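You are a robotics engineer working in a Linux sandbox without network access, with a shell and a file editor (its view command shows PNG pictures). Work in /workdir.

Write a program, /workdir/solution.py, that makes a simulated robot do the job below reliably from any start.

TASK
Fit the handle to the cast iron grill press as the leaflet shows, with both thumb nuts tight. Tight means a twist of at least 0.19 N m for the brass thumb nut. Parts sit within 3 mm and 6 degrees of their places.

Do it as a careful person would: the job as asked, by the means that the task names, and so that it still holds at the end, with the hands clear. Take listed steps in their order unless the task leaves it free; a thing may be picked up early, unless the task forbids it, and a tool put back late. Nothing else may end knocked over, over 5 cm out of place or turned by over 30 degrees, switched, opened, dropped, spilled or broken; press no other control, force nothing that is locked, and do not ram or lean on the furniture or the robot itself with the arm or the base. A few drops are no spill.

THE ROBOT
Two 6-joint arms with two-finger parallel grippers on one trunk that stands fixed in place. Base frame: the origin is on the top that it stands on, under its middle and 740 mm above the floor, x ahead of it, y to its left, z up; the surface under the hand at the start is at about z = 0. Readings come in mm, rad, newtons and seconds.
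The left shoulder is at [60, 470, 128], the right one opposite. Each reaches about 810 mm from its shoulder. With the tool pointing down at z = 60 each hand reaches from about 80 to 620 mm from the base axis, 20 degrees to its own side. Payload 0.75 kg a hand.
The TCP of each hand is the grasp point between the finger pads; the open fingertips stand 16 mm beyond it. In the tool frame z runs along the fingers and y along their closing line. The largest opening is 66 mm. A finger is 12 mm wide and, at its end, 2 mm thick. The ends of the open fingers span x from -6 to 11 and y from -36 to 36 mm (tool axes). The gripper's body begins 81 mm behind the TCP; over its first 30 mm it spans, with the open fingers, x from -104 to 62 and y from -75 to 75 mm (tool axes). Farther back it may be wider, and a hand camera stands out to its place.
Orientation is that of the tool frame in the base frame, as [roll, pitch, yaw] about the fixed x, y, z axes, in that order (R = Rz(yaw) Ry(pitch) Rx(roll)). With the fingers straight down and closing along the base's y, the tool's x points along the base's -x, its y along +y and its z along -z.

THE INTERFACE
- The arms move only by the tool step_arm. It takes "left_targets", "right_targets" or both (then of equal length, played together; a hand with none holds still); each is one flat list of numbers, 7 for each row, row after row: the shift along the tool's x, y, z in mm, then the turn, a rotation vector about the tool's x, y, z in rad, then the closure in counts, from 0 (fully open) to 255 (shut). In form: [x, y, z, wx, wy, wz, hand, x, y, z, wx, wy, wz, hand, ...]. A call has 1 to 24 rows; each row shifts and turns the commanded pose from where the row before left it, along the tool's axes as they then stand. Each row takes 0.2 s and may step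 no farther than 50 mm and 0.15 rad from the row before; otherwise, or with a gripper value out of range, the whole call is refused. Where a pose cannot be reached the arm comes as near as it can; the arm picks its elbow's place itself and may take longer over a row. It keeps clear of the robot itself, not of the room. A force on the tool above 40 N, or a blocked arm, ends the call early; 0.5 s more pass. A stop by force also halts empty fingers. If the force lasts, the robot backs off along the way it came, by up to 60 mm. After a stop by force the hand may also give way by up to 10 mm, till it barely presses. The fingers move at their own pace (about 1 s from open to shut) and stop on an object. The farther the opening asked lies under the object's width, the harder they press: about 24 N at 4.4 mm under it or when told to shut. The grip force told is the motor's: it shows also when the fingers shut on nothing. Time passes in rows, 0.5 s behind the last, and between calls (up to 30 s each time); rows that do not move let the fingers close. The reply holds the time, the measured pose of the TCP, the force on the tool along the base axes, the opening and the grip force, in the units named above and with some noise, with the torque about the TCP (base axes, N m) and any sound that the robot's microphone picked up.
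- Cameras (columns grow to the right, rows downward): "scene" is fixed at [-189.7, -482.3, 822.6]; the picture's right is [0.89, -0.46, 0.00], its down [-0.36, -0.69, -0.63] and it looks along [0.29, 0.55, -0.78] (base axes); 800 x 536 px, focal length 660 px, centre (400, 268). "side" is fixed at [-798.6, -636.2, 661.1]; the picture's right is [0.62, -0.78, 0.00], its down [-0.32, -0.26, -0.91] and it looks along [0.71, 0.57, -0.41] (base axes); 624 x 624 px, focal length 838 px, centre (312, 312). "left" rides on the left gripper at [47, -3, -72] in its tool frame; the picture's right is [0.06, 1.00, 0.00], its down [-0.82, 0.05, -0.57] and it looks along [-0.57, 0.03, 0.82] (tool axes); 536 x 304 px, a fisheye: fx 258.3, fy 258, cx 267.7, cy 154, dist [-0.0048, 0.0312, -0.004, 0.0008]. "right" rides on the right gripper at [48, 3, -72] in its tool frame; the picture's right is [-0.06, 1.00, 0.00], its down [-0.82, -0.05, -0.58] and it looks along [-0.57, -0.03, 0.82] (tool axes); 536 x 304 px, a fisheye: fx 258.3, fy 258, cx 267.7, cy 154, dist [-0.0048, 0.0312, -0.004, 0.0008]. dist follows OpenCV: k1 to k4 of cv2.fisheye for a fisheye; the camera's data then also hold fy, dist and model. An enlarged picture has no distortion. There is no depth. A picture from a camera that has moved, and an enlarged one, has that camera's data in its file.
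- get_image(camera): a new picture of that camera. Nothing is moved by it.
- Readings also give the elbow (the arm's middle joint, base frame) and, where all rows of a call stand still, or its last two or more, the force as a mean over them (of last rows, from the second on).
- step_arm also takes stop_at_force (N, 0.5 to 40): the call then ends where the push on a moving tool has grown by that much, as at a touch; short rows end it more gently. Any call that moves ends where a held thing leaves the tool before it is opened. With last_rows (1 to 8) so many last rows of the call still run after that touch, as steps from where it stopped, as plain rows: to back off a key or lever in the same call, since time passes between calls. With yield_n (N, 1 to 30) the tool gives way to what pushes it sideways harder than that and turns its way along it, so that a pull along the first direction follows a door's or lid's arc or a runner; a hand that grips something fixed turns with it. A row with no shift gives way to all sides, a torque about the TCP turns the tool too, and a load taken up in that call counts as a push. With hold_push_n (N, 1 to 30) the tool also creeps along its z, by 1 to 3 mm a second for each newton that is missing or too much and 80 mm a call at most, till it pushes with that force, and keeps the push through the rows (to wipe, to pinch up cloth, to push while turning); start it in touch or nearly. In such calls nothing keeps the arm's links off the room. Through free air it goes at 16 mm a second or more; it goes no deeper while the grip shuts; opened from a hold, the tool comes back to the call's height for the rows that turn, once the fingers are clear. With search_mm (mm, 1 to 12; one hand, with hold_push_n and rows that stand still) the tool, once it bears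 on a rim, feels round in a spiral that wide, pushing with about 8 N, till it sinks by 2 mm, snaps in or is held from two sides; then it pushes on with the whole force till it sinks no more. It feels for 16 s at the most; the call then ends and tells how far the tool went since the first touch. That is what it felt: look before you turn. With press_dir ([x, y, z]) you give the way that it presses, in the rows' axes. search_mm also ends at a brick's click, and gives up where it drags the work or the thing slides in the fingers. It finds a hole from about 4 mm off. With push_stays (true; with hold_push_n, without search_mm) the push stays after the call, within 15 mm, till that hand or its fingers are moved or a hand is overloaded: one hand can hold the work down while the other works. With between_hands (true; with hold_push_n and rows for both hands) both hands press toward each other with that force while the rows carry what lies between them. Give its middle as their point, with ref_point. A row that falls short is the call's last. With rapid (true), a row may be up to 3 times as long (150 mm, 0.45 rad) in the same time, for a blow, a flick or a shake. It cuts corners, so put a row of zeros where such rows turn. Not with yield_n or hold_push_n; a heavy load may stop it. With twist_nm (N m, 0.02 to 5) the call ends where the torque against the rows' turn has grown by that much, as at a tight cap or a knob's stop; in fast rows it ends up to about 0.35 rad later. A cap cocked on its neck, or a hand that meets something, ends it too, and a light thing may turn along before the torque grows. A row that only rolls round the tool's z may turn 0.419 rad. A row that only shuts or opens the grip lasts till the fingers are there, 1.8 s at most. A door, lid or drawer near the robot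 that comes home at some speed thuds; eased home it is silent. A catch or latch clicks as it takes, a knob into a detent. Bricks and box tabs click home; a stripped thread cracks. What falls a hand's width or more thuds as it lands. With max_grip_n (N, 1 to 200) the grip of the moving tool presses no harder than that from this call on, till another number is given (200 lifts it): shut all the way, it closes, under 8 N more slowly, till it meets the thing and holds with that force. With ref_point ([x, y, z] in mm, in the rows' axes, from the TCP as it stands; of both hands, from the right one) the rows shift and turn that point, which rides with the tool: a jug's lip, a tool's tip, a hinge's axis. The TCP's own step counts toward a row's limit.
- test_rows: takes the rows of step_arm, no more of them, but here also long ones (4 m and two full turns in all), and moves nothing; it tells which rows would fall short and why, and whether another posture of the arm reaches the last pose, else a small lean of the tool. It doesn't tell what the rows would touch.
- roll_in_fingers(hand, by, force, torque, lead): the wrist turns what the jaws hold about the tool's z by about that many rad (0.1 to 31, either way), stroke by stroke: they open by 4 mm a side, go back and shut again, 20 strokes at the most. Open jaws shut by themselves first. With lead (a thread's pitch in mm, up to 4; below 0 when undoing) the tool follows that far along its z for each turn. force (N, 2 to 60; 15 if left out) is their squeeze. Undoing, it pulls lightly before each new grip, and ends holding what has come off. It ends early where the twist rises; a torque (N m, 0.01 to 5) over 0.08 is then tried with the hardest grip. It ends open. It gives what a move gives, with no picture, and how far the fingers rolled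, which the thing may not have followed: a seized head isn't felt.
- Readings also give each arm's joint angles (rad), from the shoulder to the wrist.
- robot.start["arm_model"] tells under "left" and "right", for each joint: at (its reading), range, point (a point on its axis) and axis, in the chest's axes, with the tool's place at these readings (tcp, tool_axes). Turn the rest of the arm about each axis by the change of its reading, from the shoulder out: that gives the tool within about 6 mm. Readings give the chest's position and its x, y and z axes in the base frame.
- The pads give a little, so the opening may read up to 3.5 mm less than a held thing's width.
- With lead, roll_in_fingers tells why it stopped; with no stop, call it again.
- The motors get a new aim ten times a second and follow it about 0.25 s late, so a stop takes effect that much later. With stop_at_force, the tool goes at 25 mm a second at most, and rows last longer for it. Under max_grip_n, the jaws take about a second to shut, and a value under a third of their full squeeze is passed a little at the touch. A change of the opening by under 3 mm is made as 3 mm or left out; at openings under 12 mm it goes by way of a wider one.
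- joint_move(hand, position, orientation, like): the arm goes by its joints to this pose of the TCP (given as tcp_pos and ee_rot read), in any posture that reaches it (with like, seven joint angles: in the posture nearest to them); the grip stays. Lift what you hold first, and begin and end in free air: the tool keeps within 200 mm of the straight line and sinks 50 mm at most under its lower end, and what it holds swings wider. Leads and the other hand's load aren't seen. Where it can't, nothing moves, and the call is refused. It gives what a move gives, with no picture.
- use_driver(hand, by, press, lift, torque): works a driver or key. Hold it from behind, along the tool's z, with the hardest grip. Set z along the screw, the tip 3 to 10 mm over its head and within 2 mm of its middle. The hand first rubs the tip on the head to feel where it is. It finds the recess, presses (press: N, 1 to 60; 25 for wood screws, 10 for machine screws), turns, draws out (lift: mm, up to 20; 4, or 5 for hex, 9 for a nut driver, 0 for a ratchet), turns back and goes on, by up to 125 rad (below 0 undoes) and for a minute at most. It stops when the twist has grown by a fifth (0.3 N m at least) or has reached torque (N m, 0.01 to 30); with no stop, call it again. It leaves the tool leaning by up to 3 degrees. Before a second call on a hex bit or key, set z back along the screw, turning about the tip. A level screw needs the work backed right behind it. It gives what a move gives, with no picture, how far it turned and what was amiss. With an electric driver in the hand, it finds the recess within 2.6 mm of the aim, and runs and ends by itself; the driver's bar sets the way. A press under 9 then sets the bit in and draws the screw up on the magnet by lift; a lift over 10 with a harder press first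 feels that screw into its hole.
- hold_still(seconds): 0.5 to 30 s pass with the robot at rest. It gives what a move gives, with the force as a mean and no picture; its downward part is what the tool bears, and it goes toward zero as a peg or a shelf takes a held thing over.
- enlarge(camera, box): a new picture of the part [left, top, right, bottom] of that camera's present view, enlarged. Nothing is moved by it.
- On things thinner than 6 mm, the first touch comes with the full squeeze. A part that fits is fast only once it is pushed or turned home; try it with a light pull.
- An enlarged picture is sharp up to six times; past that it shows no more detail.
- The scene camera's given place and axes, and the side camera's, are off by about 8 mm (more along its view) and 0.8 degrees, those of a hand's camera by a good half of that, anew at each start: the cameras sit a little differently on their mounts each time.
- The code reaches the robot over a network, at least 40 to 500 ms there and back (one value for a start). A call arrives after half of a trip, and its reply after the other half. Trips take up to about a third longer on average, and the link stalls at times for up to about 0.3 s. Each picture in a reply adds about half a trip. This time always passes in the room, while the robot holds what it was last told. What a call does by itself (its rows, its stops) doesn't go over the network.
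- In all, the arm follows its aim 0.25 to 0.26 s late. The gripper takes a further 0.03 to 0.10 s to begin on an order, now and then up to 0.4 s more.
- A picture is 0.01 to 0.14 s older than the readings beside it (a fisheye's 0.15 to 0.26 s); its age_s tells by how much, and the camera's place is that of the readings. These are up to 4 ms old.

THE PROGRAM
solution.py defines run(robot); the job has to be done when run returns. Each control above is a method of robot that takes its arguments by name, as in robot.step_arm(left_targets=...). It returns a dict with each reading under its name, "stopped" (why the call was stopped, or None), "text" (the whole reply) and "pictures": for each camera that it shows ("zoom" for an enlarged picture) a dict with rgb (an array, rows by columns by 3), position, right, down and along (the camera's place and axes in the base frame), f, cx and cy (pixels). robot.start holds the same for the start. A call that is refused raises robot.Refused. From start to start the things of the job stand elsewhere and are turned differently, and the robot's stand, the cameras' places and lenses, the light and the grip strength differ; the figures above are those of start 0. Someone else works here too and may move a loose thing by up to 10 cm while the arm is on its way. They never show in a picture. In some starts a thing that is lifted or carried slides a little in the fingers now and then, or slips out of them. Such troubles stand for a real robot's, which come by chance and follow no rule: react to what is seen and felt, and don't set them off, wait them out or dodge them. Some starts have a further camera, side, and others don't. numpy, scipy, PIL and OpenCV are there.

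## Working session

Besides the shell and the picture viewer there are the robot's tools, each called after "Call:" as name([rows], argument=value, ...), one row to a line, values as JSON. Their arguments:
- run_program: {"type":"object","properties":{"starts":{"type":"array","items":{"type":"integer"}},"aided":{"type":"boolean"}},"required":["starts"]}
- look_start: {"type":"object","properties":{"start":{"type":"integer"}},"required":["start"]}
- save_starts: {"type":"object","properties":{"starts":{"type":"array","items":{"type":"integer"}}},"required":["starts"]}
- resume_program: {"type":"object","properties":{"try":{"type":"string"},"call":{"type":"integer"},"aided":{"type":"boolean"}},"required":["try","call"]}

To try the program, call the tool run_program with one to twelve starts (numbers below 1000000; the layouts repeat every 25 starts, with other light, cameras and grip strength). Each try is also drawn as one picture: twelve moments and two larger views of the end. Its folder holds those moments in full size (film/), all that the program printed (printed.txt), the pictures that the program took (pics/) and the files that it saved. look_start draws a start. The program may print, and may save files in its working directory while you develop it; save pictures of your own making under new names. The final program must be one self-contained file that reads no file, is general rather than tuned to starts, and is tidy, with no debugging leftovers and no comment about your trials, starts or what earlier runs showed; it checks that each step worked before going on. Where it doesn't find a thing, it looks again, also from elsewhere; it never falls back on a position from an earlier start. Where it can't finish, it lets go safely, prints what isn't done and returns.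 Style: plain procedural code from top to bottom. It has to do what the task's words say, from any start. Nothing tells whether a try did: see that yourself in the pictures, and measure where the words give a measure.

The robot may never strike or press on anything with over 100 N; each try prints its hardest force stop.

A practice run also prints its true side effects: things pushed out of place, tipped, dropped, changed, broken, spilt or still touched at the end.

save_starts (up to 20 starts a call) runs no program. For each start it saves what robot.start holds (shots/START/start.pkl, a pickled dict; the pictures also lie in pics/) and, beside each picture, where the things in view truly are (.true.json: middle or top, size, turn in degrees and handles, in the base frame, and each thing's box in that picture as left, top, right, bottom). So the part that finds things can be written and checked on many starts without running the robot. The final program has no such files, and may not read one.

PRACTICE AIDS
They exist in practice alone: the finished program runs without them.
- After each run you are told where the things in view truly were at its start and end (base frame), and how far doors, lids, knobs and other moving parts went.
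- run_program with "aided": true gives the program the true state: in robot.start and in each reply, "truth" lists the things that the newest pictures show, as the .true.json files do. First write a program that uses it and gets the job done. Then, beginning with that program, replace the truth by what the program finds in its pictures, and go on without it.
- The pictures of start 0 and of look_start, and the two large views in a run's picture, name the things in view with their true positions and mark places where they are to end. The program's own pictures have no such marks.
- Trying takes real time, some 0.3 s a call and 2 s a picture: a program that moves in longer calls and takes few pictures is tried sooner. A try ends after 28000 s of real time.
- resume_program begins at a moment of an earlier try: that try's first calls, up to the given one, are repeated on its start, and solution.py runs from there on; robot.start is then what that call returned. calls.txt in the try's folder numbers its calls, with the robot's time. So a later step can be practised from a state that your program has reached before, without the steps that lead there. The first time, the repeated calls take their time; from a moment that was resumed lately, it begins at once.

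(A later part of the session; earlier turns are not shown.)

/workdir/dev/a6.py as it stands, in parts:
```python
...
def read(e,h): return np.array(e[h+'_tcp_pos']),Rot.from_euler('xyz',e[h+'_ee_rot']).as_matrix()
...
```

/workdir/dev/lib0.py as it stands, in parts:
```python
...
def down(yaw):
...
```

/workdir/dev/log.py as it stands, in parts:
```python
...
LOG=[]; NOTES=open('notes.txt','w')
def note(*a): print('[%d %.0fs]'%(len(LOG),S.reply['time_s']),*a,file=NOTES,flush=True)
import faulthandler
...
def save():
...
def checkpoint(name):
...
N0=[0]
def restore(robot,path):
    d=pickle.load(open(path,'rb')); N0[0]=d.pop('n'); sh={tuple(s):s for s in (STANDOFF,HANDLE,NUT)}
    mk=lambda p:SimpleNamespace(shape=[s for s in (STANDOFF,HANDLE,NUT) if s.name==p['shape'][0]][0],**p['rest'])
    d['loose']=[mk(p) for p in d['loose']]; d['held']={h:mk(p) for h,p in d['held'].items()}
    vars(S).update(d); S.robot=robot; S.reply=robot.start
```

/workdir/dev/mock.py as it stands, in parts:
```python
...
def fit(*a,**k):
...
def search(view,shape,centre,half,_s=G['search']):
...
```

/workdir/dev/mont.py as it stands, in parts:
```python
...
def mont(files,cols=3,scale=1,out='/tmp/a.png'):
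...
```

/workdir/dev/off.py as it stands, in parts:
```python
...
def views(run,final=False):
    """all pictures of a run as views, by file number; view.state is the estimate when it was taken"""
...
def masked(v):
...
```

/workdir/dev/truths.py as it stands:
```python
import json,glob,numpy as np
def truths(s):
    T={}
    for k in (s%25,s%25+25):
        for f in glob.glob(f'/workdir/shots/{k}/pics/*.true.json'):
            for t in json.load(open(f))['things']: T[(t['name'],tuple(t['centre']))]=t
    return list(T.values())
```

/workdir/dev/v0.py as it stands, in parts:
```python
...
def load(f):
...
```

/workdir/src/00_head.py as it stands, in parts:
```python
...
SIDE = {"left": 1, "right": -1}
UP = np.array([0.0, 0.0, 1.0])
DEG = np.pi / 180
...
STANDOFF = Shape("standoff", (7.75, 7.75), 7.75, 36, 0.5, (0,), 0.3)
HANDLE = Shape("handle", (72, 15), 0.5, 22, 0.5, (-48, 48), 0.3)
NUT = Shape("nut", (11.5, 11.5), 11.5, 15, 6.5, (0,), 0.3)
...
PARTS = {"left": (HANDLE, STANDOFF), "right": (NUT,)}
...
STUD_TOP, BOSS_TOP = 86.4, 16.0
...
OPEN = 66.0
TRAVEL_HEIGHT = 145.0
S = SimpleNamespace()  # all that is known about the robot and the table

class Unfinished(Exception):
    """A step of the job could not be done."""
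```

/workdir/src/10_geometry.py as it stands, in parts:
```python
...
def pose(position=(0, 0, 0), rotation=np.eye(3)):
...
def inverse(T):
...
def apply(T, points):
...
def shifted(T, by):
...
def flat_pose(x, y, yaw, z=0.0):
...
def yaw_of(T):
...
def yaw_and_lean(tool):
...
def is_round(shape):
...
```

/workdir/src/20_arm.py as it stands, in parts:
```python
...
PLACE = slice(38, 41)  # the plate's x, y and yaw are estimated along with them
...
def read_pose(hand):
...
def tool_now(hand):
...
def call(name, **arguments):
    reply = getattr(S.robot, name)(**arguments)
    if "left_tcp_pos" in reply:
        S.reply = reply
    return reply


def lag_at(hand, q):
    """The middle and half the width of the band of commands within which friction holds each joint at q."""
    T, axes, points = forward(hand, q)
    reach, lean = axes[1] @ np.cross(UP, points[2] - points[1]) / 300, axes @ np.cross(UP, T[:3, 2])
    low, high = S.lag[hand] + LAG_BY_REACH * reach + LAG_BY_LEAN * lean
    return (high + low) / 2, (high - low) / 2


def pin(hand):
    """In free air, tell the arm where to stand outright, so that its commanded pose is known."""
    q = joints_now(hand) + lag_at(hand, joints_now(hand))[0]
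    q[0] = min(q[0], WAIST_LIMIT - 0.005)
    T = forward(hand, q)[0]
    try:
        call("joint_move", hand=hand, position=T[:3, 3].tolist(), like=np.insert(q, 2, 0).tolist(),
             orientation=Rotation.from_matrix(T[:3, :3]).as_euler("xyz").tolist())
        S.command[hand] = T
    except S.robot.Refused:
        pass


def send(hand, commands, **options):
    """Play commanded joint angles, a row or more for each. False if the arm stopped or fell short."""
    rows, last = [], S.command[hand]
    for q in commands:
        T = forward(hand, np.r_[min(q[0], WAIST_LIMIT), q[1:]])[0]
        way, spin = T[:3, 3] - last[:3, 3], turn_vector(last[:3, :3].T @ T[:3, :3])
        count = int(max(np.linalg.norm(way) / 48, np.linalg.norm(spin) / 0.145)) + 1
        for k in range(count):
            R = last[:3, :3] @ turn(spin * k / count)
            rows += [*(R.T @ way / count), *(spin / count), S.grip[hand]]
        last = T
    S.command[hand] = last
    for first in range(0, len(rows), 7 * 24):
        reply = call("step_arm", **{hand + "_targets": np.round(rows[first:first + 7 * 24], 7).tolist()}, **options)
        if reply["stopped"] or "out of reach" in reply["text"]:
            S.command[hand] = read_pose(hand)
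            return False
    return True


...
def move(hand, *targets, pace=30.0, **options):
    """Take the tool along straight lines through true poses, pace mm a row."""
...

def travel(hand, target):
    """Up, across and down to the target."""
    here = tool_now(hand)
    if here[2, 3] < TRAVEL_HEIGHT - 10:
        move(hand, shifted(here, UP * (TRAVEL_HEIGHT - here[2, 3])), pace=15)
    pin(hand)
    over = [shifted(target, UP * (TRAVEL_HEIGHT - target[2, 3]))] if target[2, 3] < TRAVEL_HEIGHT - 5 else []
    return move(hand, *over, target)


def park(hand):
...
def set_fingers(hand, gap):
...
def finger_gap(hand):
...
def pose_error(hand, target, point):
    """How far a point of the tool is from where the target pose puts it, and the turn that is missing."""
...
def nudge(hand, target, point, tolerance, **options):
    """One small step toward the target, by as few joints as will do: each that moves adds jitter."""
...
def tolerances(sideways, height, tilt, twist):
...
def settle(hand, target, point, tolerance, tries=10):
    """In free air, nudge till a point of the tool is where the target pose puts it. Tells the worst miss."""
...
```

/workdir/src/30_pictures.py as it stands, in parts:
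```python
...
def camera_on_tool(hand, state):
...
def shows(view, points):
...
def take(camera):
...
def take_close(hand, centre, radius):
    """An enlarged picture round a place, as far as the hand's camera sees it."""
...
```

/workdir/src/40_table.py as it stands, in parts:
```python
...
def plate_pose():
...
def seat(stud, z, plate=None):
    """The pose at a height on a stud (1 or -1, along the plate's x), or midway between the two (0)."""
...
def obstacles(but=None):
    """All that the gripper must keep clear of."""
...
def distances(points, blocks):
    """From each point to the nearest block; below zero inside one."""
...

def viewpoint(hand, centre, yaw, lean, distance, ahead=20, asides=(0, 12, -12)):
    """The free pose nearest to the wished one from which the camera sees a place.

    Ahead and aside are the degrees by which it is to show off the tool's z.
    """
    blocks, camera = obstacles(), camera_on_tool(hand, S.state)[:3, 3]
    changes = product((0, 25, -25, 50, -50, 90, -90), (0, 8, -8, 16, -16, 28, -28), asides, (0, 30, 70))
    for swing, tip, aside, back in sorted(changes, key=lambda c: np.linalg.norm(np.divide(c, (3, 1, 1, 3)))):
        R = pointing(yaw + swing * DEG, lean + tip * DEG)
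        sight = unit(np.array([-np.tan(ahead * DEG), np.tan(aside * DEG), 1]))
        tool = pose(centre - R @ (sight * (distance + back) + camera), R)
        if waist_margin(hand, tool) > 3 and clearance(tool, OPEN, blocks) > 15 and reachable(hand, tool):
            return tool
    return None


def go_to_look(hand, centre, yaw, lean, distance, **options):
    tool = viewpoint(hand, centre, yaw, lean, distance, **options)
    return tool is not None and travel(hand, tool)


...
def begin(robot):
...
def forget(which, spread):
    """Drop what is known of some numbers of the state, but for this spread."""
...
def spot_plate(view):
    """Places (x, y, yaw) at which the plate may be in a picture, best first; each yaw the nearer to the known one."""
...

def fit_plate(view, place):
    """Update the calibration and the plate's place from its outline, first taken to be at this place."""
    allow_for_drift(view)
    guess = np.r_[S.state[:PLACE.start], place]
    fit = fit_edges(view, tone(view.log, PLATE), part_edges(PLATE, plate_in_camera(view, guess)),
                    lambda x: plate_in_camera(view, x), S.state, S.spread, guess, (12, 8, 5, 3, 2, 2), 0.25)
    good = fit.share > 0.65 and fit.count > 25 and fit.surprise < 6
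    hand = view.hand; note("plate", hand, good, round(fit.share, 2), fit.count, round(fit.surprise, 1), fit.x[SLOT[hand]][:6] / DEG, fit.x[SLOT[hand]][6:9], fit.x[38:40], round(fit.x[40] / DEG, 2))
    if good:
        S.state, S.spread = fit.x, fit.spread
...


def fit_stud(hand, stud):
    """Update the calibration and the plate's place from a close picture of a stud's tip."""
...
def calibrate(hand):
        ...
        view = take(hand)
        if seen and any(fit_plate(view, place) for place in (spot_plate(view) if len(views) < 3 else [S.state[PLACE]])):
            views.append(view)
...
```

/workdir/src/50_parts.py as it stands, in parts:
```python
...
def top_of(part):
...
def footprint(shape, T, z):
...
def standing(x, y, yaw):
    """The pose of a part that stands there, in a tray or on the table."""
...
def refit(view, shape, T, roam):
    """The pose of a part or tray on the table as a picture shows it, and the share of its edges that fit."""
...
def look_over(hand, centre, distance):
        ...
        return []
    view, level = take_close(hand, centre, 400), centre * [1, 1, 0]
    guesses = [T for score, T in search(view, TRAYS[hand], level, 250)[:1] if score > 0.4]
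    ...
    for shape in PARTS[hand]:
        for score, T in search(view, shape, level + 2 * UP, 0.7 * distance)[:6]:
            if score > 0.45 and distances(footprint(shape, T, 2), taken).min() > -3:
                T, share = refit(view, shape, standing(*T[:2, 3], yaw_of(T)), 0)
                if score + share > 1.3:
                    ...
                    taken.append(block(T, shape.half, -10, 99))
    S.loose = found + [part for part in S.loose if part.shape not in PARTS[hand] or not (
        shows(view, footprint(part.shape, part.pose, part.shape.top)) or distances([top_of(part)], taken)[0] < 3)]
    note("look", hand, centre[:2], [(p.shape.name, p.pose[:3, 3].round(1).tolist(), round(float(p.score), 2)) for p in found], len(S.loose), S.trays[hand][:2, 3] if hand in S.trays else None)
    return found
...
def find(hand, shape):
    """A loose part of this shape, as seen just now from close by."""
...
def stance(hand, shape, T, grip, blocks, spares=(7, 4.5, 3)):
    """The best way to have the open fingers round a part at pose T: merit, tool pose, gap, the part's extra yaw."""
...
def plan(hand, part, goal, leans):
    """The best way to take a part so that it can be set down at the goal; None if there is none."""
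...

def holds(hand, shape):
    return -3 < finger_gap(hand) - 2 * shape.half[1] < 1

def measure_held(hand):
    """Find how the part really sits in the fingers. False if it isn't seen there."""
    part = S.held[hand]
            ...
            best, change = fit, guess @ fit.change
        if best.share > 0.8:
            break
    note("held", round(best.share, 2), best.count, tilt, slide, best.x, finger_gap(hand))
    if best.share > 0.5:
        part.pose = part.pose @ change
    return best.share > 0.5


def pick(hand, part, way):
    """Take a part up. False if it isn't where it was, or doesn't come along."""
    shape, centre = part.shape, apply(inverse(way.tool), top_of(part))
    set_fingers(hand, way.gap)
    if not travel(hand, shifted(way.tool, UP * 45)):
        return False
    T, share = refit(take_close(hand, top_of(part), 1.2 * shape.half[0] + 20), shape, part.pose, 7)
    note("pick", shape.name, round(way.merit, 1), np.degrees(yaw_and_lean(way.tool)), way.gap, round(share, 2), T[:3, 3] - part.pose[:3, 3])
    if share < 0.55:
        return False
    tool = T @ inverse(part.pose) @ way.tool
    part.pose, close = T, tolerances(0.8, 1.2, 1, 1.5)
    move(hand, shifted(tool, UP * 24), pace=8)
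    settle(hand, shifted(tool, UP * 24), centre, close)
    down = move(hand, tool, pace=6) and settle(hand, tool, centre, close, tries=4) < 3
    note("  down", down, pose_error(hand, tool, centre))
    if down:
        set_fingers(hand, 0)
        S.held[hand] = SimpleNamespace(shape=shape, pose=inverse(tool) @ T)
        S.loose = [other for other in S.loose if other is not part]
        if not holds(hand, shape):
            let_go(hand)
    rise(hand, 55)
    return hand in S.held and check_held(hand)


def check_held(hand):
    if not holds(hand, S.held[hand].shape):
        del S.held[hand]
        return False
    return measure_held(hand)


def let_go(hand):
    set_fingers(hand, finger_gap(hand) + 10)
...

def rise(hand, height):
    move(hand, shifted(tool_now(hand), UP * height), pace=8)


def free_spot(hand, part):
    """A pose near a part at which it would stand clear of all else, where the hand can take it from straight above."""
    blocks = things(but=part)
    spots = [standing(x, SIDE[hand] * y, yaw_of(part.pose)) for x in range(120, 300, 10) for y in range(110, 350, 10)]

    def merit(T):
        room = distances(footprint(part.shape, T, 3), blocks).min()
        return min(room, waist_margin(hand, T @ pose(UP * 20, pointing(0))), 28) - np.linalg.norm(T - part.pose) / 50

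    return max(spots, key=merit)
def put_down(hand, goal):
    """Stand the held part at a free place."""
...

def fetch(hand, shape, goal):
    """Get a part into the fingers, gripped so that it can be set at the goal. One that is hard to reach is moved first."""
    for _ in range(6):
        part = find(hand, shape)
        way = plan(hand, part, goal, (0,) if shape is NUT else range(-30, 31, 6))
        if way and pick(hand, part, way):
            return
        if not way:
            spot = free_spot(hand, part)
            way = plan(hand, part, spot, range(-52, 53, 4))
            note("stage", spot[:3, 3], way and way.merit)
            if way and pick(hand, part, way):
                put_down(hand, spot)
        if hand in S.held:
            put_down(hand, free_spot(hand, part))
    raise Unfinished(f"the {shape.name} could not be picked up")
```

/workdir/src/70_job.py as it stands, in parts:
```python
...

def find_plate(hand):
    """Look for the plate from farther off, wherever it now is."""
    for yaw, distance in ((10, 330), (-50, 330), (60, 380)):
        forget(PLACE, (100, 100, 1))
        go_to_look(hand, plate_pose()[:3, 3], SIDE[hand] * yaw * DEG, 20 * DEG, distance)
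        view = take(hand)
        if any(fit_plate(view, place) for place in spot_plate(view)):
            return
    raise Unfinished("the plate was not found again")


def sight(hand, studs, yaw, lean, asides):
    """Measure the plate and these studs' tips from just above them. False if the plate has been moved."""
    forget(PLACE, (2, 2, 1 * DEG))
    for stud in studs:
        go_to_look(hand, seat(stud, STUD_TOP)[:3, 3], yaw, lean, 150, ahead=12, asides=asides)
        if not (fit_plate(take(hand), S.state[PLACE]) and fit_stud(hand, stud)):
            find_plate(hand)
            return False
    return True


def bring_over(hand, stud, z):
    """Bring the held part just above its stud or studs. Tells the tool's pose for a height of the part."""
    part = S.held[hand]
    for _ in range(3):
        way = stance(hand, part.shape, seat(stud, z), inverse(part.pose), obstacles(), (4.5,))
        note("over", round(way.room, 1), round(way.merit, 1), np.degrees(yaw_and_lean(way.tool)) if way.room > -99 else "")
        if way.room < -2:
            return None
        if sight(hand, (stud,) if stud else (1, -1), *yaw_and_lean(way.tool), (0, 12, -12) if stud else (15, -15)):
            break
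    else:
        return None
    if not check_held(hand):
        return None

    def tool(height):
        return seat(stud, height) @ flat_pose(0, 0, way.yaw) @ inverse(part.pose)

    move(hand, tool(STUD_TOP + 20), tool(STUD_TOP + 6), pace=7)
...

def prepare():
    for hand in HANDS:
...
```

View /tmp/a.png

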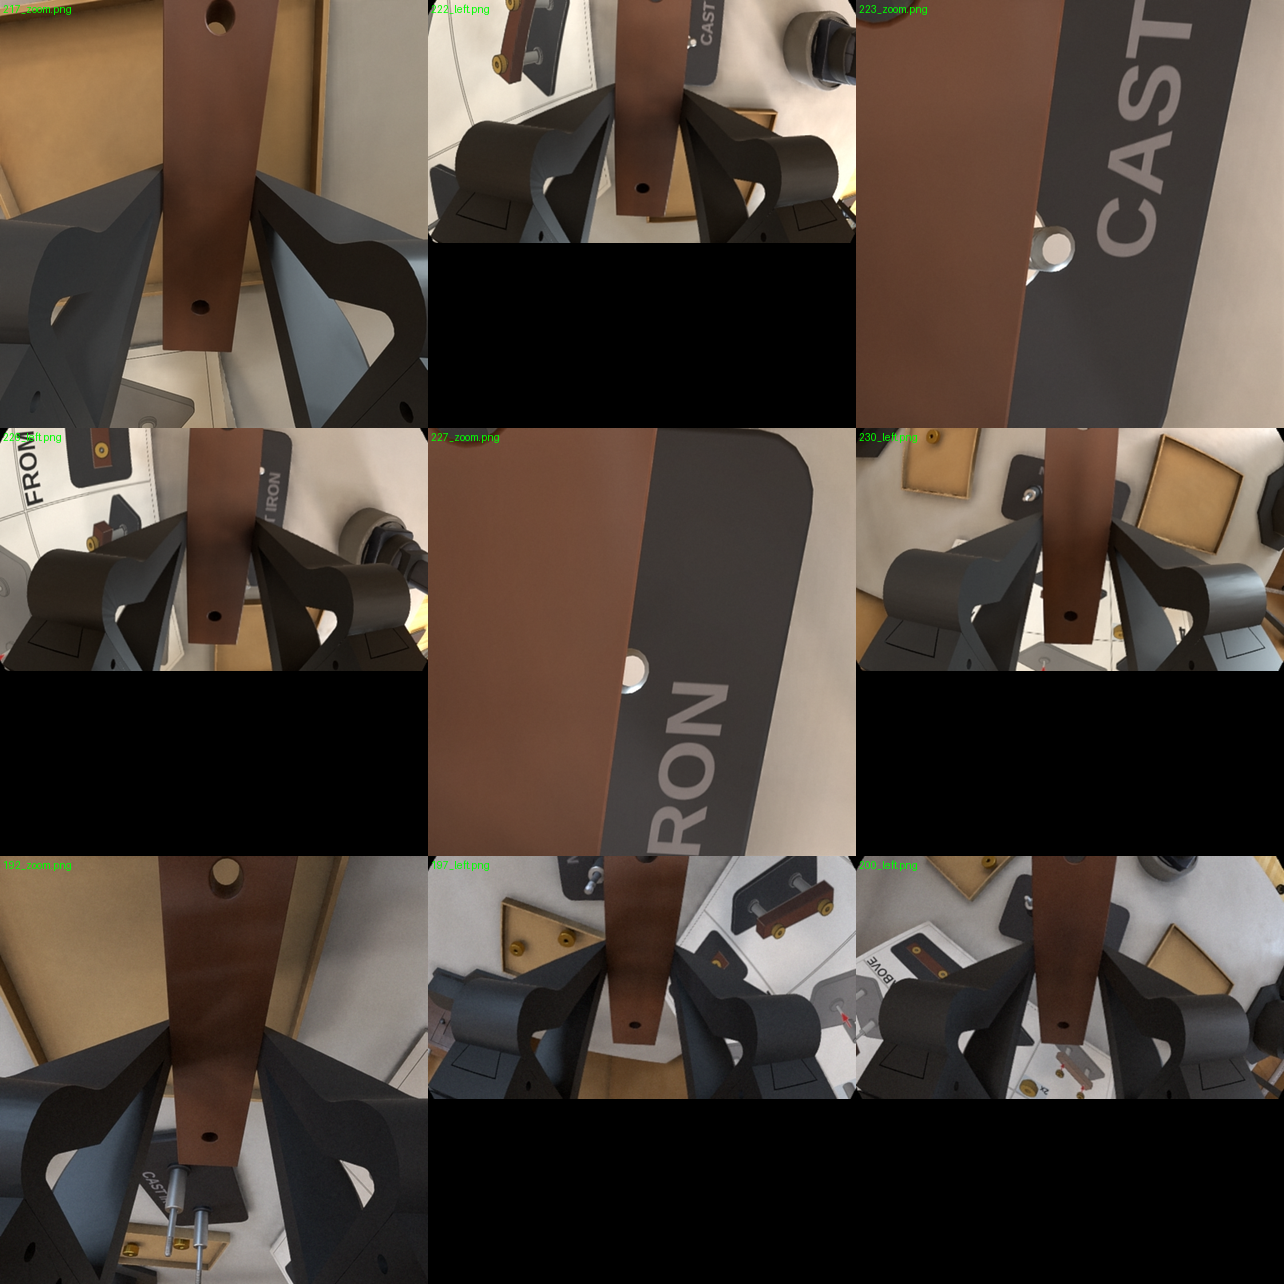

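```bash
cd /workdir; grep 'look left' runs/015_start1/notes.txt | cut -c1-230 | head -18; echo; grep 'look left' runs/015_start12/notes.txt | cut -c1-230 | head -10; grep 'left the tool' runs/015_start1/notes.txt | cut -c1-330
```

```text
[70 157s] look left [120. 210.] [('handle', [122.2, 216.1, 3.3], 1.69), ('standoff', [122.3, 126.8, 3.8], 1.8)] 4 [129.78 186.21]
[73 162s] look left [210. 170.] [('handle', [122.0, 216.4, 3.7], 1.31), ('standoff', [122.0, 127.2, 3.9], 1.9), ('standoff', [225.1, 113.7, -0.1], 1.92)] 5 [130.61 186.  ]
[76 168s] look left [ 40. 220.] [('handle', [121.8, 215.7, 4.1], 1.66), ('standoff', [223.6, 112.8, 0.1], 1.4)] 5 [128.82 185.73]
[81 180s] look left [121.98 127.18] [('standoff', [122.8, 126.8, 4.0], 1.87), ('standoff', [225.8, 113.4, 0.3], 1.62)] 5 [130.2  185.47]
[110 231s] look left [225.77 113.38] [('standoff', [226.1, 113.9, 0.4], 1.68)] 4 [130.82 185.77]
[126 259s] look left [120. 210.] [] 3 [132.42 186.19]
[129 265s] look left [210. 170.] [('handle', [122.3, 216.5, 4.1], 1.36), ('standoff', [225.7, 111.5, -0.1], 1.94)] 4 [130.88 186.18]
[132 271s] look left [225.69 111.46] [('standoff', [226.5, 111.4, 0.3], 1.72)] 4 [130.9  185.76]
[161 328s] look left [122.27 216.49] [] 3 [129.43 186.36]
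[164 333s] look left [120. 210.] [('handle', [121.6, 216.6, 3.7], 1.62)] 3 [129.16 186.79]
[167 339s] look left [121.62 216.58] [] 3 [129.32 186.59]
[170 344s] look left [210. 170.] [] 3 [130.49 186.22]
[173 350s] look left [121.62 216.58] [('handle', [121.9, 216.0, 3.8], 1.52)] 3 [129.45 186.38]

[71 154s] look left [120. 210.] [('handle', [204.2, 185.6, 5.0], 1.71), ('standoff', [275.9, 160.9, -0.2], 1.32), ('standoff', [141.9, 97.5, 4.0], 1.47)] 5 [169.66 182.49]
[74 159s] look left [210. 170.] [('handle', [205.4, 186.0, 4.6], 1.78), ('standoff', [142.9, 97.9, 4.0], 1.83), ('standoff', [277.8, 161.4, -0.1], 1.81)] 5 [171.37 182.93]
[77 165s] look left [ 40. 220.] [('handle', [203.1, 185.6, 4.8], 1.88)] 4 [169.04 182.6 ]
[82 176s] look left [142.93  97.95] [('standoff', [143.9, 98.0, 3.9], 1.91)] 4 [171.69 183.04]
[117 235s] look left [120. 210.] [] 3 [168.51 183.29]
[120 240s] look left [210. 170.] [('handle', [204.2, 185.9, 5.2], 1.77), ('standoff', [276.6, 161.4, -0.0], 1.81)] 4 [169.97 183.  ]
[123 246s] look left [276.63 161.42] [('standoff', [277.9, 162.5, -0.2], 1.66)] 4 [171.15 183.83]
[149 289s] look left [204.17 185.9 ] [('handle', [205.0, 186.0, 4.8], 1.63)] 3 [171.13 182.79]
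[122 253s]    <step_arm> ['stopped in row 5 (left hand): the held thing left the tool; the commanded pose is now the measured one'] stopped in row 5 (left hand): the held thing left the tool; the commanded pose is now the measured one
[261 502s]    <joint_move> ['stopped (left hand): the held thing left the tool; the commanded pose is now the measured one'] stopped (left hand): the held thing left the tool; the commanded pose is now the measured one
```

```bash
cd /workdir/dev; cat > d3.py <<'E'
from off import *
ims=[]
for run,ns in (('015_start1',(126,161,167,170)),('015_start12',(77,117))):
    V=views(run)
    for v in V.values():
        if v.e['n'] in ns:
            S.state=v.state; ims.append(masked(v)); c=np.array([150,200,2.])
            print(v.e['n'],[[(round(float(s),2),T[:2,3].round().tolist(),round(refit(v,sh,shifted(T,UP*2),0)[1],2)) for s,T in search(v,sh,c,200)[:2]] for sh in (HANDLE,STANDOFF)])
mont(ims,3,0.8)
E
timeout 550 python3 d3.py
```

```text
126 [[(0.42, [120.0, 209.0], np.float64(0.61)), (0.32, [77.0, 177.0], np.float64(0.24))], [(0.73, [154.0, 27.0], np.float64(0.44)), (0.4, [78.0, 223.0], np.float64(0.24))]]
161 [[(0.53, [122.0, 218.0], np.float64(0.63)), (0.37, [122.0, 233.0], np.float64(0.25))], [(0.69, [154.0, 29.0], np.float64(0.44)), (0.4, [78.0, 224.0], np.float64(0.24))]]
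167 [[(0.54, [122.0, 218.0], np.float64(0.64)), (0.32, [98.0, 260.0], np.float64(0.3))], [(0.71, [154.0, 30.0], np.float64(0.47)), (0.4, [78.0, 224.0], np.float64(0.24))]]
170 [[(0.54, [122.0, 218.0], np.float64(0.77)), (0.31, [216.0, 201.0], np.float64(0.39))], [(0.72, [162.0, 24.0], np.float64(0.46)), (0.55, [192.0, 9.0], np.float64(0.64))]]
77 [[(0.89, [205.0, 185.0], np.float64(0.98)), (0.35, [131.0, 266.0], np.float64(0.27))], [(0.78, [273.0, 161.0], np.float64(0.78)), (0.44, [201.0, 142.0], np.float64(0.35))]]
117 [[(0.33, [205.0, 188.0], np.float64(0.9)), (0.29, [74.0, 216.0], np.float64(0.22))], [(0.4, [197.0, 234.0], np.float64(0.37)), (0.38, [99.0, 98.0], np.float64(0.66))]]
```

View /tmp/a.png

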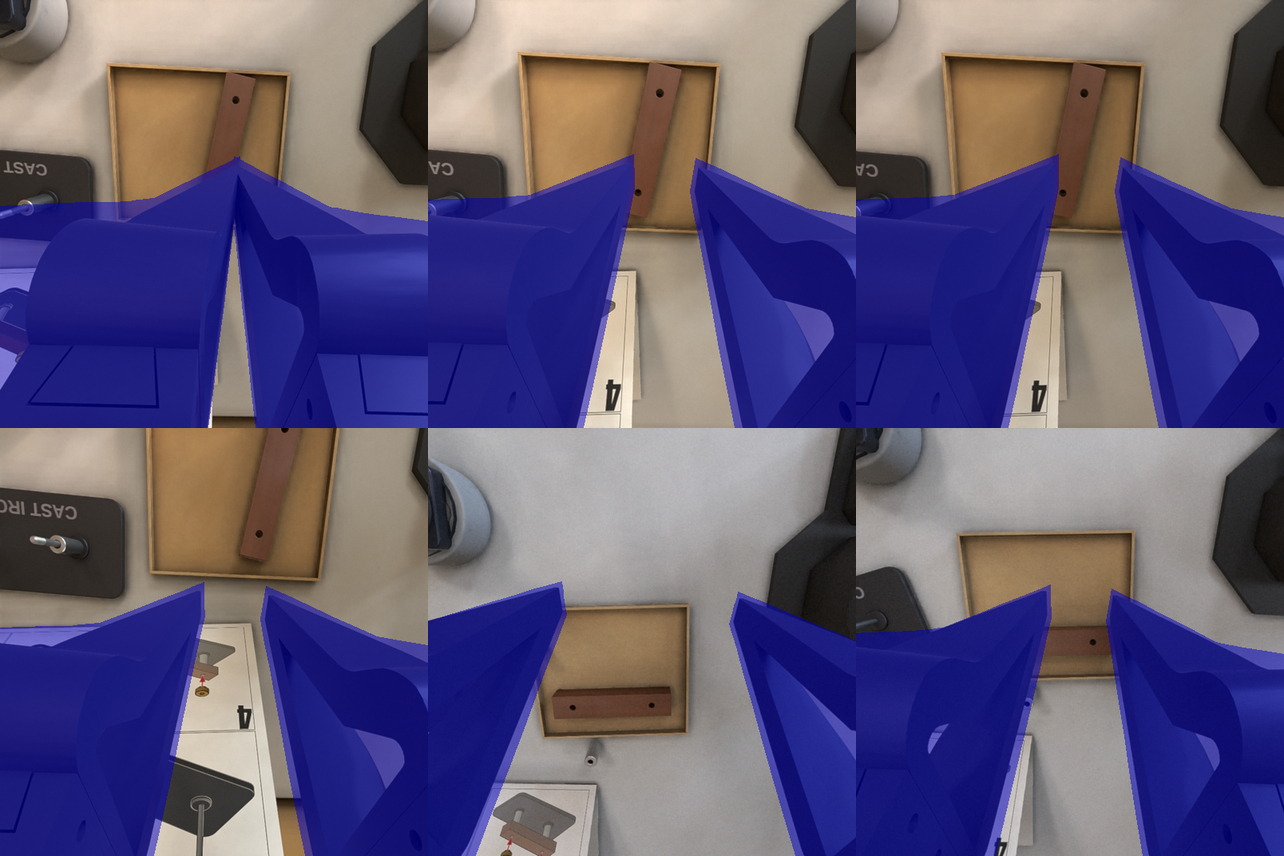

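```bash
cd /workdir && python3 - <<'E'
s=open('src/00_head.py').read()
s=s.replace('''class Unfinished(Exception):
    """A step of the job could not be done."""
''','''class Mishap(Exception):
    """Something went wrong that another attempt may set right."""


class Unfinished(Exception):
    """A step of the job could not be done."""
''')
open('src/00_head.py','w').write(s)

s=open('src/20_arm.py').read()
s=s.replace('''        S.reply = reply
    return reply
''','''        S.reply = reply
    return reply


def holds(hand, shape):
    return -3 < finger_gap(hand) - 2 * shape.half[1] < 1


def check_grip(hand):
    if hand in S.held and ("left the tool" in S.reply["text"] or not holds(hand, S.held[hand].shape)):
        S.command[hand] = read_pose(hand)
        raise Mishap(f"the {S.held.pop(hand).shape.name} slipped out of the fingers")
''')
s=s.replace('''        S.command[hand] = T
    except S.robot.Refused:
        pass
''','''        S.command[hand] = T
    except S.robot.Refused:
        return
    check_grip(hand)
''')
s=s.replace('''        if reply["stopped"] or''','''        check_grip(hand)
        if reply["stopped"] or''')
open('src/20_arm.py','w').write(s)

s=open('src/40_table.py').read()
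s=s.replace('''def viewpoint(hand, centre, yaw, lean, distance, ahead=20, asides=(0, 12, -12)):
    """The free pose nearest to the wished one from which the camera sees a place.

    Ahead and aside are the degrees by which it is to show off the tool's z.
    """
    blocks, camera = obstacles(), camera_on_tool(hand, S.state)[:3, 3]
''','''def viewpoint(hand, centre, yaw, lean, distance, ahead):
    """The free pose nearest to the wished one from which the camera sees a place, so many degrees off the tool's z."""
    blocks, camera = obstacles(), camera_on_tool(hand, S.state)[:3, 3]
    asides = (25, -25) if hand in S.held and S.held[hand].shape is HANDLE else (0, 12, -12)
''')
s=s.replace('''def go_to_look(hand, centre, yaw, lean, distance, **options):
    tool = viewpoint(hand, centre, yaw, lean, distance, **options)
    return tool is not None and travel(hand, tool)
''','''def go_to_look(hand, centre, yaw, lean, distance, ahead=20):
    tool = viewpoint(hand, centre, yaw, lean, distance, ahead)
    if tool is not None and hand not in S.held and S.grip[hand]:
        climb(hand)
        set_fingers(hand, OPEN)
    return tool is not None and travel(hand, tool)
''')
s=s.replace('''def fit_plate(view, place):''','''def fit_plate(view, place, least=15):''').replace("good = fit.share > 0.65 and fit.count > 25 and","good = fit.share > 0.8 and fit.count > least and")
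s=s.replace("any(fit_plate(view, place) for place in (spot_plate(view) if len(views) < 3 else [S.state[PLACE]])):","any(fit_plate(view, place, 40) for place in places):")
s=s.replace('''        view = take(hand)
        if seen and''','''        view = take(hand)
        places = spot_plate(view) if len(views) < 3 else [S.state[PLACE]]
        if seen and''')
open('src/40_table.py','w').write(s)

s=open('src/20_arm.py').read()
a=s.index('def travel('); b=s.index('    pin(hand)\n    over')
s=s[:a]+'''def rise(hand, height):
    move(hand, shifted(tool_now(hand), UP * height), pace=10)


def climb(hand):
    if tool_now(hand)[2, 3] < TRAVEL_HEIGHT - 10:
        rise(hand, TRAVEL_HEIGHT - tool_now(hand)[2, 3])


def travel(hand, target):
    """Up, across and down to the target."""
    climb(hand)
'''+s[b:]
open('src/20_arm.py','w').write(s)

s=open('src/50_parts.py').read()
s=s.replace("search(view, shape, level + 2 * UP, 0.7 * distance)[:6]","search(view, shape, level + 2 * UP, reach + 20)[:6]")
s=s.replace("view, level = take_close(hand, centre, 400), centre * [1, 1, 0]","view, level, reach = take_close(hand, centre, 400), centre * [1, 1, 0], 0.6 * distance")
s=s.replace("standing(*T[:2, 3], yaw_of(T)), 0)","standing(*T[:2, 3], yaw_of(T)), 3)")
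a=s.index('    S.loose = found +'); b=s.index('    note("look"')
s=s[:a]+'''
    def gone(part):
        in_view = np.abs(part.pose[:3, 3] - level).max() < reach and shows(view, footprint(part.shape, part.pose, 10))
        return part.shape in PARTS[hand] and (in_view or distances([top_of(part)], taken)[0] < 3)

    S.loose = found + [part for part in S.loose if not gone(part)]
'''+s[b:]
a=s.index('def holds('); b=s.index('def measure_held')
s=s[:a]+s[b:]
a=s.index('def check_held('); b=s.index('def let_go')
s=s[:a]+s[b:]
a=s.index('def rise('); b=s.index('def free_spot')
s=s[:a]+s[b:]
s=s.replace('''"""Find how the part really sits in the fingers. False if it isn't seen there."""''','''"""Find how the part really sits in the fingers."""''')
s=s.replace('''    if best.share > 0.5:
        part.pose = part.pose @ change
    return best.share > 0.5
''','''    if best.share < 0.5:
        raise Mishap(f"the {part.shape.name} is not seen in the fingers as it should be")
    part.pose = part.pose @ change
''').replace("        if best.share > 0.8:\n            break","        if best.share > 0.75:\n            break")
a=s.index('def pick('); b=s.index('def free_spot')
s=s[:a]+'''def pick(hand, part, way):
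    """Look at a part once more from just above it, and take it up."""
    shape, centre = part.shape, apply(inverse(way.tool), top_of(part))
    set_fingers(hand, way.gap)
    travel(hand, shifted(way.tool, UP * 45))
    T, share = refit(take_close(hand, top_of(part), 1.2 * shape.half[0] + 20), shape, part.pose, 7)
    note("pick", shape.name, round(way.merit, 1), np.degrees(yaw_and_lean(way.tool)), way.gap, round(share, 2), T[:3, 3] - part.pose[:3, 3])
    if share < 0.55:
        raise Mishap(f"the {shape.name} is no longer where it was")
    tool = T @ inverse(part.pose) @ way.tool
    part.pose, close = T, tolerances(0.8, 1.2, 1, 1.5)
    move(hand, shifted(tool, UP * 24), pace=8)
    settle(hand, shifted(tool, UP * 24), centre, close)
    if not move(hand, tool, pace=6) or settle(hand, tool, centre, close, tries=4) > 3:
        raise Mishap(f"the fingers did not get down round the {shape.name}")
    note("  down", pose_error(hand, tool, centre))
    set_fingers(hand, 0)
    if not holds(hand, shape):
        let_go(hand)
        raise Mishap(f"the fingers did not shut on the {shape.name} as they should")
    S.held[hand] = SimpleNamespace(shape=shape, pose=inverse(tool) @ T)
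    S.loose = [other for other in S.loose if other is not part]
    rise(hand, 40)
    measure_held(hand)


def let_go(hand):
    S.held.pop(hand, None)
    set_fingers(hand, finger_gap(hand) + 10)


'''+s[b:]
a=s.index('def fetch(')
s=s[:a]+'''def fetch(hand, shape, goal):
    """Get a part into the fingers, gripped so that it can be set at the goal. One that is hard to reach is moved first."""
    for _ in range(3):
        part = find(hand, shape)
        way = plan(hand, part, goal, (0,) if shape is NUT else range(-30, 31, 6))
        if way:
            return pick(hand, part, way)
        spot = free_spot(hand, part)
        way = plan(hand, part, spot, range(-52, 53, 4))
        note("stage", spot[:3, 3], way and way.merit)
        if not way:
            break
        pick(hand, part, way)
        put_down(hand, spot)
    raise Mishap(f"there is no way to grip the {shape.name}")

'''
open('src/50_parts.py','w').write(s)

s=open('src/70_job.py').read()
a=s.index('def find_plate'); b=s.index('def prepare')
s=s[:a]+'''def find_plate(hand):
    """Look for the plate from farther off, wherever it now is."""
    for yaw, distance in ((10, 330), (-50, 330), (60, 380)):
        forget(PLACE, (100, 100, 1))
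        go_to_look(hand, plate_pose()[:3, 3], SIDE[hand] * yaw * DEG, 20 * DEG, distance)
        view = take(hand)
        if any(fit_plate(view, place, 40) for place in spot_plate(view)):
            return
    raise Unfinished("the plate was not found again")


def sight(hand, studs, tool):
    """Measure the plate and these studs' tips from just above them, with the tool turned as it is to be."""
    forget(PLACE, (2, 2, 0.5 * DEG))
    for stud in studs:
        go_to_look(hand, seat(stud, STUD_TOP)[:3, 3], *yaw_and_lean(tool), 150, ahead=12)
        fit_plate(take(hand), S.state[PLACE])
        if not fit_stud(hand, stud):
            find_plate(hand)
            raise Mishap("a stud is not where it was")


def bring_over(hand, stud, z):
    """Bring the held part just above its stud or studs. Tells the tool's pose for a height of the part."""
    part = S.held[hand]
    way = stance(hand, part.shape, seat(stud, z), inverse(part.pose), obstacles(), (4.5,))
    note("over", round(way.room, 1), round(way.merit, 1), np.degrees(yaw_and_lean(way.tool)) if way.room > -99 else "")
    if way.room < -2:
        raise Mishap(f"the {part.shape.name} can't be brought to its place as it is held")
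    sight(hand, (stud,) if stud else (1, -1), way.tool)
    measure_held(hand)

    def tool(height):
        return seat(stud, height) @ flat_pose(0, 0, way.yaw) @ inverse(part.pose)

    move(hand, tool(STUD_TOP + 20), tool(STUD_TOP + 6), pace=7)
    miss = settle(hand, tool(STUD_TOP + 4), part.pose[:3, 3], fine(part.shape))
    note("settled", round(miss, 1), pose_error(hand, tool(STUD_TOP + 4), part.pose[:3, 3]) * [1, 1, 1, 57, 57, 57])
    return tool


def fine(shape):
    return tolerances(0.4, 1.8, 0.7, 3 if is_round(shape) else 0.4)


def lower(hand, tool, z):
    """Lower the held part from above the studs to this height. False if it doesn't go down."""
    part = S.held[hand]
    point = part.pose[:3, 3]
    nudge(hand, tool(STUD_TOP - 6), point, fine(part.shape))
    note("entered", pose_error(hand, tool(STUD_TOP - 6), point) * [1, 1, 1, 57, 57, 57], S.reply[hand + "_force"])
    if pose_error(hand, tool(STUD_TOP - 6), point)[2] < -3.5:
        return False
    move(hand, tool(z), pace=4)
    note("lowered", pose_error(hand, tool(z), point) * [1, 1, 1, 57, 57, 57], S.reply[hand + "_force"])
    return pose_error(hand, tool(z), point)[2] > -5


def mount(hand, shape, stud, z):
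    """Set a part over a stud, or over both, to rest at this height."""
    if hand not in S.held:
        fetch(hand, shape, seat(stud, z))
    tool = bring_over(hand, stud, z)
    if not lower(hand, tool, z):
        raise Mishap(f"the {shape.name} did not go down over the stud")
    let_go(hand)
    climb(hand)


def persist(step, hand, *arguments):
    for _ in range(6):
        try:
            return step(hand, *arguments)
        except Mishap as mishap:
            trouble = mishap
            note("MISHAP", mishap)
    raise Unfinished(trouble)


'''+s[b:]
open('src/70_job.py','w').write(s)
E
cat > dev/e8.py <<'E'
def run(robot):
    import traceback
    try:
        if 'arm_model' in robot.start and robot.start['time_s']<1:
            begin(robot); prepare(); checkpoint('prep'); first=0
        else: restore(robot,'/workdir/runs/015_start12/ck_m1.pkl'); first=2
        for k,(shape,stud,z) in list(enumerate(((STANDOFF,1,16),(STANDOFF,-1,16),(HANDLE,0,52))))[first:]:
            persist(mount,'left',shape,stud,z); take('left'); checkpoint('m%d'%k)
        park('left')
        persist(fetch,'right',NUT,seat(1,74)); checkpoint('nut')
        tool=bring_over('right',1,74); S.goal=tool(0); checkpoint('over')
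    except Exception: note(traceback.format_exc()); print(traceback.format_exc()[-400:])
    save()
E
dev/mk.sh dev/e8.py && time timeout 300 python3 dev/mock.py 12 && grep 'pick\|over\|stage\|MIS' /tmp/mock/notes.txt | cut -c1-220; sed -n 144,148p runs/015_start12/calls.txt
```

```text
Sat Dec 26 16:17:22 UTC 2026
mock ran to its end after 131 moves
[86 0s] pick standoff 4.0 [ -6. -24.] 29.5 1 [0. 0. 0.]
[91 0s] over 3.0 2.4 [-70.43 -24.  ]
[112 0s] pick standoff 4.0 [4. 6.] 29.5 1 [0. 0. 0.]
[117 0s] over 3.0 2.9 [19.57  6.  ]
[138 0s] pick handle 3.5 [-86. -12.] 44 1 [0. 0. 0.]
[143 0s] over 3.0 2.3 [-70.43 -12.  ]
[170 0s] pick nut 3.7 [61.  0.] 37.0 1 [0. 0. 0.]
[175 0s] over 3.0 3.0 [4.57 0.  ]
[183 0s] CHECKPOINT over call 183
144 281.0 s step_arm
145 284.6 s step_arm
146 284.9 s get_image
147 286.0 s joint_move
148 288.8 s step_arm
real	0m20.365s
user	0m18.969s
sys	0m0.374s
```

Call:
resume_program(try="015_start12", call=146, aided=true)

```text
start 12: the program crashed; ended at 285 s after 0 calls; force stops 0; side effects: none; picture: runs/016_start12/film.png
truly, at the start (base frame, mm): grill press plate middle [208.0, -57.0, 44.0], turned -71.0 degrees; wooden press handle middle [206.0, 188.0, 15.0], turned -86.0 degrees; steel standoff middle [278.0, 163.0, 18.0], turned 174.0 degrees; steel standoff middle [143.0, 100.0, 22.0], turned -176.0 degrees; brass thumb nut middle [204.0, -217.0, 12.0], turned -179.0 degrees; brass thumb nut middle [127.0, -264.0, 12.0], turned -128.0 degrees; grill press leaflet middle [439.0, -43.0, 133.0], turned -89.0 degrees; press handle tray middle [171.0, 185.0, 7.0], turned -86.0 degrees; press nut tray middle [182.0, -268.0, 7.0], turned -95.0 degrees
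truly, at the end (base frame, mm): grill press plate middle [208.0, -57.0, 44.0], turned -71.0 degrees; wooden press handle middle [206.0, 188.0, 15.0], turned -86.0 degrees; steel standoff middle [193.0, -12.0, 34.0], turned -177.0 degrees; steel standoff middle [223.0, -103.0, 34.0], turned -98.0 degrees; brass thumb nut middle [204.0, -217.0, 12.0], turned -179.0 degrees; brass thumb nut middle [127.0, -264.0, 12.0], turned -128.0 degrees; press handle tray middle [171.0, 185.0, 7.0], turned -86.0 degrees; grill press leaflet middle [439.0, -43.0, 133.0], turned -89.0 degrees; press nut tray middle [182.0, -268.0, 7.0], turned -95.0 degrees
```

```bash
cd /workdir; d=$(ls -d runs/* | tail -1); echo $d; grep -v '^ \|^Trace' $d/notes.txt | cut -c1-170 | head -52; tail -2 $d/calls.txt
```

```text
runs/016_start12
145 284.6 s step_arm
146 284.9 s get_image
```

```bash
cd /workdir; ls runs/016_start12; tail -12 runs/016_start12/printed.txt
```

```text
calls.txt
film
film.png
notes.txt
pics
printed.txt
solution.py
watchdog.txt
```

```bash
cd /workdir; cat > dev/mk.sh <<'E'
#!/bin/bash
# usage: [CK=checkpoint.pkl] mk.sh experiment.py  -> solution.py with logging
cd /workdir; cat src/[0-9]*.py dev/log.py "$@" > solution.py
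if [ -n "$CK" ]; then python3 -c "
import pickle,base64,zlib,sys
d=pickle.load(open('$CK','rb'))
for v in d['lens'].values(): v.whole=None; v.log=v.log*0
print('CK=',repr(base64.b64encode(zlib.compress(pickle.dumps(d)))))" >> solution.py; fi
python3 -m py_compile solution.py && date
E
python3 - <<'E'
s=open('/workdir/dev/log.py').read()
s=s.replace("def restore(robot,path):\n    d=pickle.load(open(path,'rb'));","def restore(robot):\n    import base64,zlib; S.reply=robot.start\n    d=pickle.loads(zlib.decompress(base64.b64decode(CK)));")
s=s.replace("S.reply['time_s']),*a","getattr(S,'reply',{}).get('time_s',0)),*a")
open('/workdir/dev/log.py','w').write(s)
E
sed -i "s#restore(robot,'[^']*')#restore(robot)#" dev/e8.py; CK=runs/015_start12/ck_m1.pkl dev/mk.sh dev/e8.py; ls -la solution.py
```

```text
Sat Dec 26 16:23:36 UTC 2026
-rw-r--r-- 1 agent agent 82697 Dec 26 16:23 solution.py
```

Call:
resume_program(try="015_start12", call=146, aided=true)

```text
start 12: the program ran to its end; ended at 389 s after 60 calls; force stops 0; side effects: gp nut1 is still touched; picture: runs/017_start12/film.png
truly, at the start (base frame, mm): grill press plate middle [208.0, -57.0, 44.0], turned -71.0 degrees; wooden press handle middle [206.0, 188.0, 15.0], turned -86.0 degrees; steel standoff middle [278.0, 163.0, 18.0], turned 174.0 degrees; steel standoff middle [143.0, 100.0, 22.0], turned -176.0 degrees; brass thumb nut middle [204.0, -217.0, 12.0], turned -179.0 degrees; brass thumb nut middle [127.0, -264.0, 12.0], turned -128.0 degrees; grill press leaflet middle [439.0, -43.0, 133.0], turned -89.0 degrees; press handle tray middle [171.0, 185.0, 7.0], turned -86.0 degrees; press nut tray middle [182.0, -268.0, 7.0], turned -95.0 degrees
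truly, at the end (base frame, mm): grill press plate middle [208.0, -57.0, 44.0], turned -71.0 degrees; wooden press handle middle [207.0, -56.0, 63.0], turned -71.0 degrees; steel standoff middle [193.0, -12.0, 34.0], turned -177.0 degrees; steel standoff middle [223.0, -103.0, 34.0], turned -98.0 degrees; brass thumb nut middle [204.0, -217.0, 12.0], turned -179.0 degrees; brass thumb nut middle [226.0, -102.0, 97.0], turned -134.0 degrees; press nut tray middle [182.0, -268.0, 7.0], turned -95.0 degrees; grill press leaflet middle [439.0, -43.0, 133.0], turned -89.0 degrees; press handle tray middle [171.0, 185.0, 7.0], turned -86.0 degrees
```

```bash
cd /workdir; d=$(ls -d runs/* | tail -1); echo $d; grep -v '^ \|^Trace' $d/notes.txt | cut -c1-170 | head -52; tail -2 $d/calls.txt
```

```text
runs/017_start12
[4 290s] look left [204.17 185.9 ] [('handle', [205.2, 186.2, 4.4], 1.75)] 3 [171.24 182.82]
[8 301s] pick handle 3.6 [-85.58  -6.  ] 44 0.87 [1.39 1.37 0.04]
[12 309s]   down [ 0.68 -0.07  0.41 -0.   -0.    0.  ]
[15 312s] held 0.8 220 0 0 [ 0.01  0.39 -0.29 -0.04  0.62  0.12] 29.0
[15 312s] over 3.0 1.4 [-70.87  -5.38]
[19 320s] plate left True 1.0 30 0.5 [-1.2  -0.25 -0.31  2.17  1.06  1.09] [ 4.06  1.15 -4.58] [210.44 -57.44] -70.78
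[20 320s] stud 1 True 0.83 53 0.7 [-0.22 -0.04 -0.43]
[23 325s] plate left True 1.0 32 0.6 [-1.23 -0.18 -0.31  2.2   1.11  1.13] [ 4.03  1.35 -4.61] [209.93 -57.29] -70.58
[24 325s] stud -1 True 0.86 55 1.1 [ 0.33 -0.13  0.09]
[25 325s] held 0.86 236 0 0 [-0.02  0.01  0.01 -0.1  -0.15  0.04] 29.0
[32 339s] settled 1.3 [ 0.31 -0.41  0.38 -0.42 -0.1   0.07]
[33 341s] entered [ 0.46 -0.03 -0.72 -0.22 -0.15  0.13] [0.6, -1.2, -0.2]
[34 343s] lowered [ 0.15 -0.67  1.01 -0.22 -0.12  0.  ] [-1.5, 2.4, -1.7]
[37 347s] CHECKPOINT m2 call 183
[42 357s] look right [ 125.27 -262.85] [('nut', [129.1, -264.8, 3.9], 1.92), ('nut', [205.3, -218.0, 4.2], 1.81)] 2 [ 183.94 -269.02]
[47 367s] pick nut 4.0 [0. 0.] 37.0 0.63 [-1.08 -0.73  2.34]
[50 373s]   down [ 0.51 -0.05 -0.29  0.   -0.01 -0.  ]
[53 376s] held 0.77 89 0 0 [ 1.73  0.39 -0.27 -0.08  1.01  0.  ] 21.8
[53 376s] CHECKPOINT nut call 199
[53 376s] over 3.0 3.0 [ 4.31 -1.01]
[57 383s] plate right True 0.91 72 0.3 [-0.24 -0.12  0.01  1.02 -0.87  1.53] [ 2.59 -0.97  0.93] [209.79 -57.47] -70.74
[58 383s] stud 1 True 0.89 58 0.3 [ 0.14 -0.01 -0.02]
[59 383s] held 0.74 86 -25 0 [-0.01 -0.1  -0.14  0.06 -0.02  0.  ] 21.8
[60 389s] settled 0.6 [-0.15  0.08 -1.11  0.18  0.02 -0.04]
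[60 389s] CHECKPOINT over call 206
205 384.6 s enlarge
206 389.0 s step_arm
```

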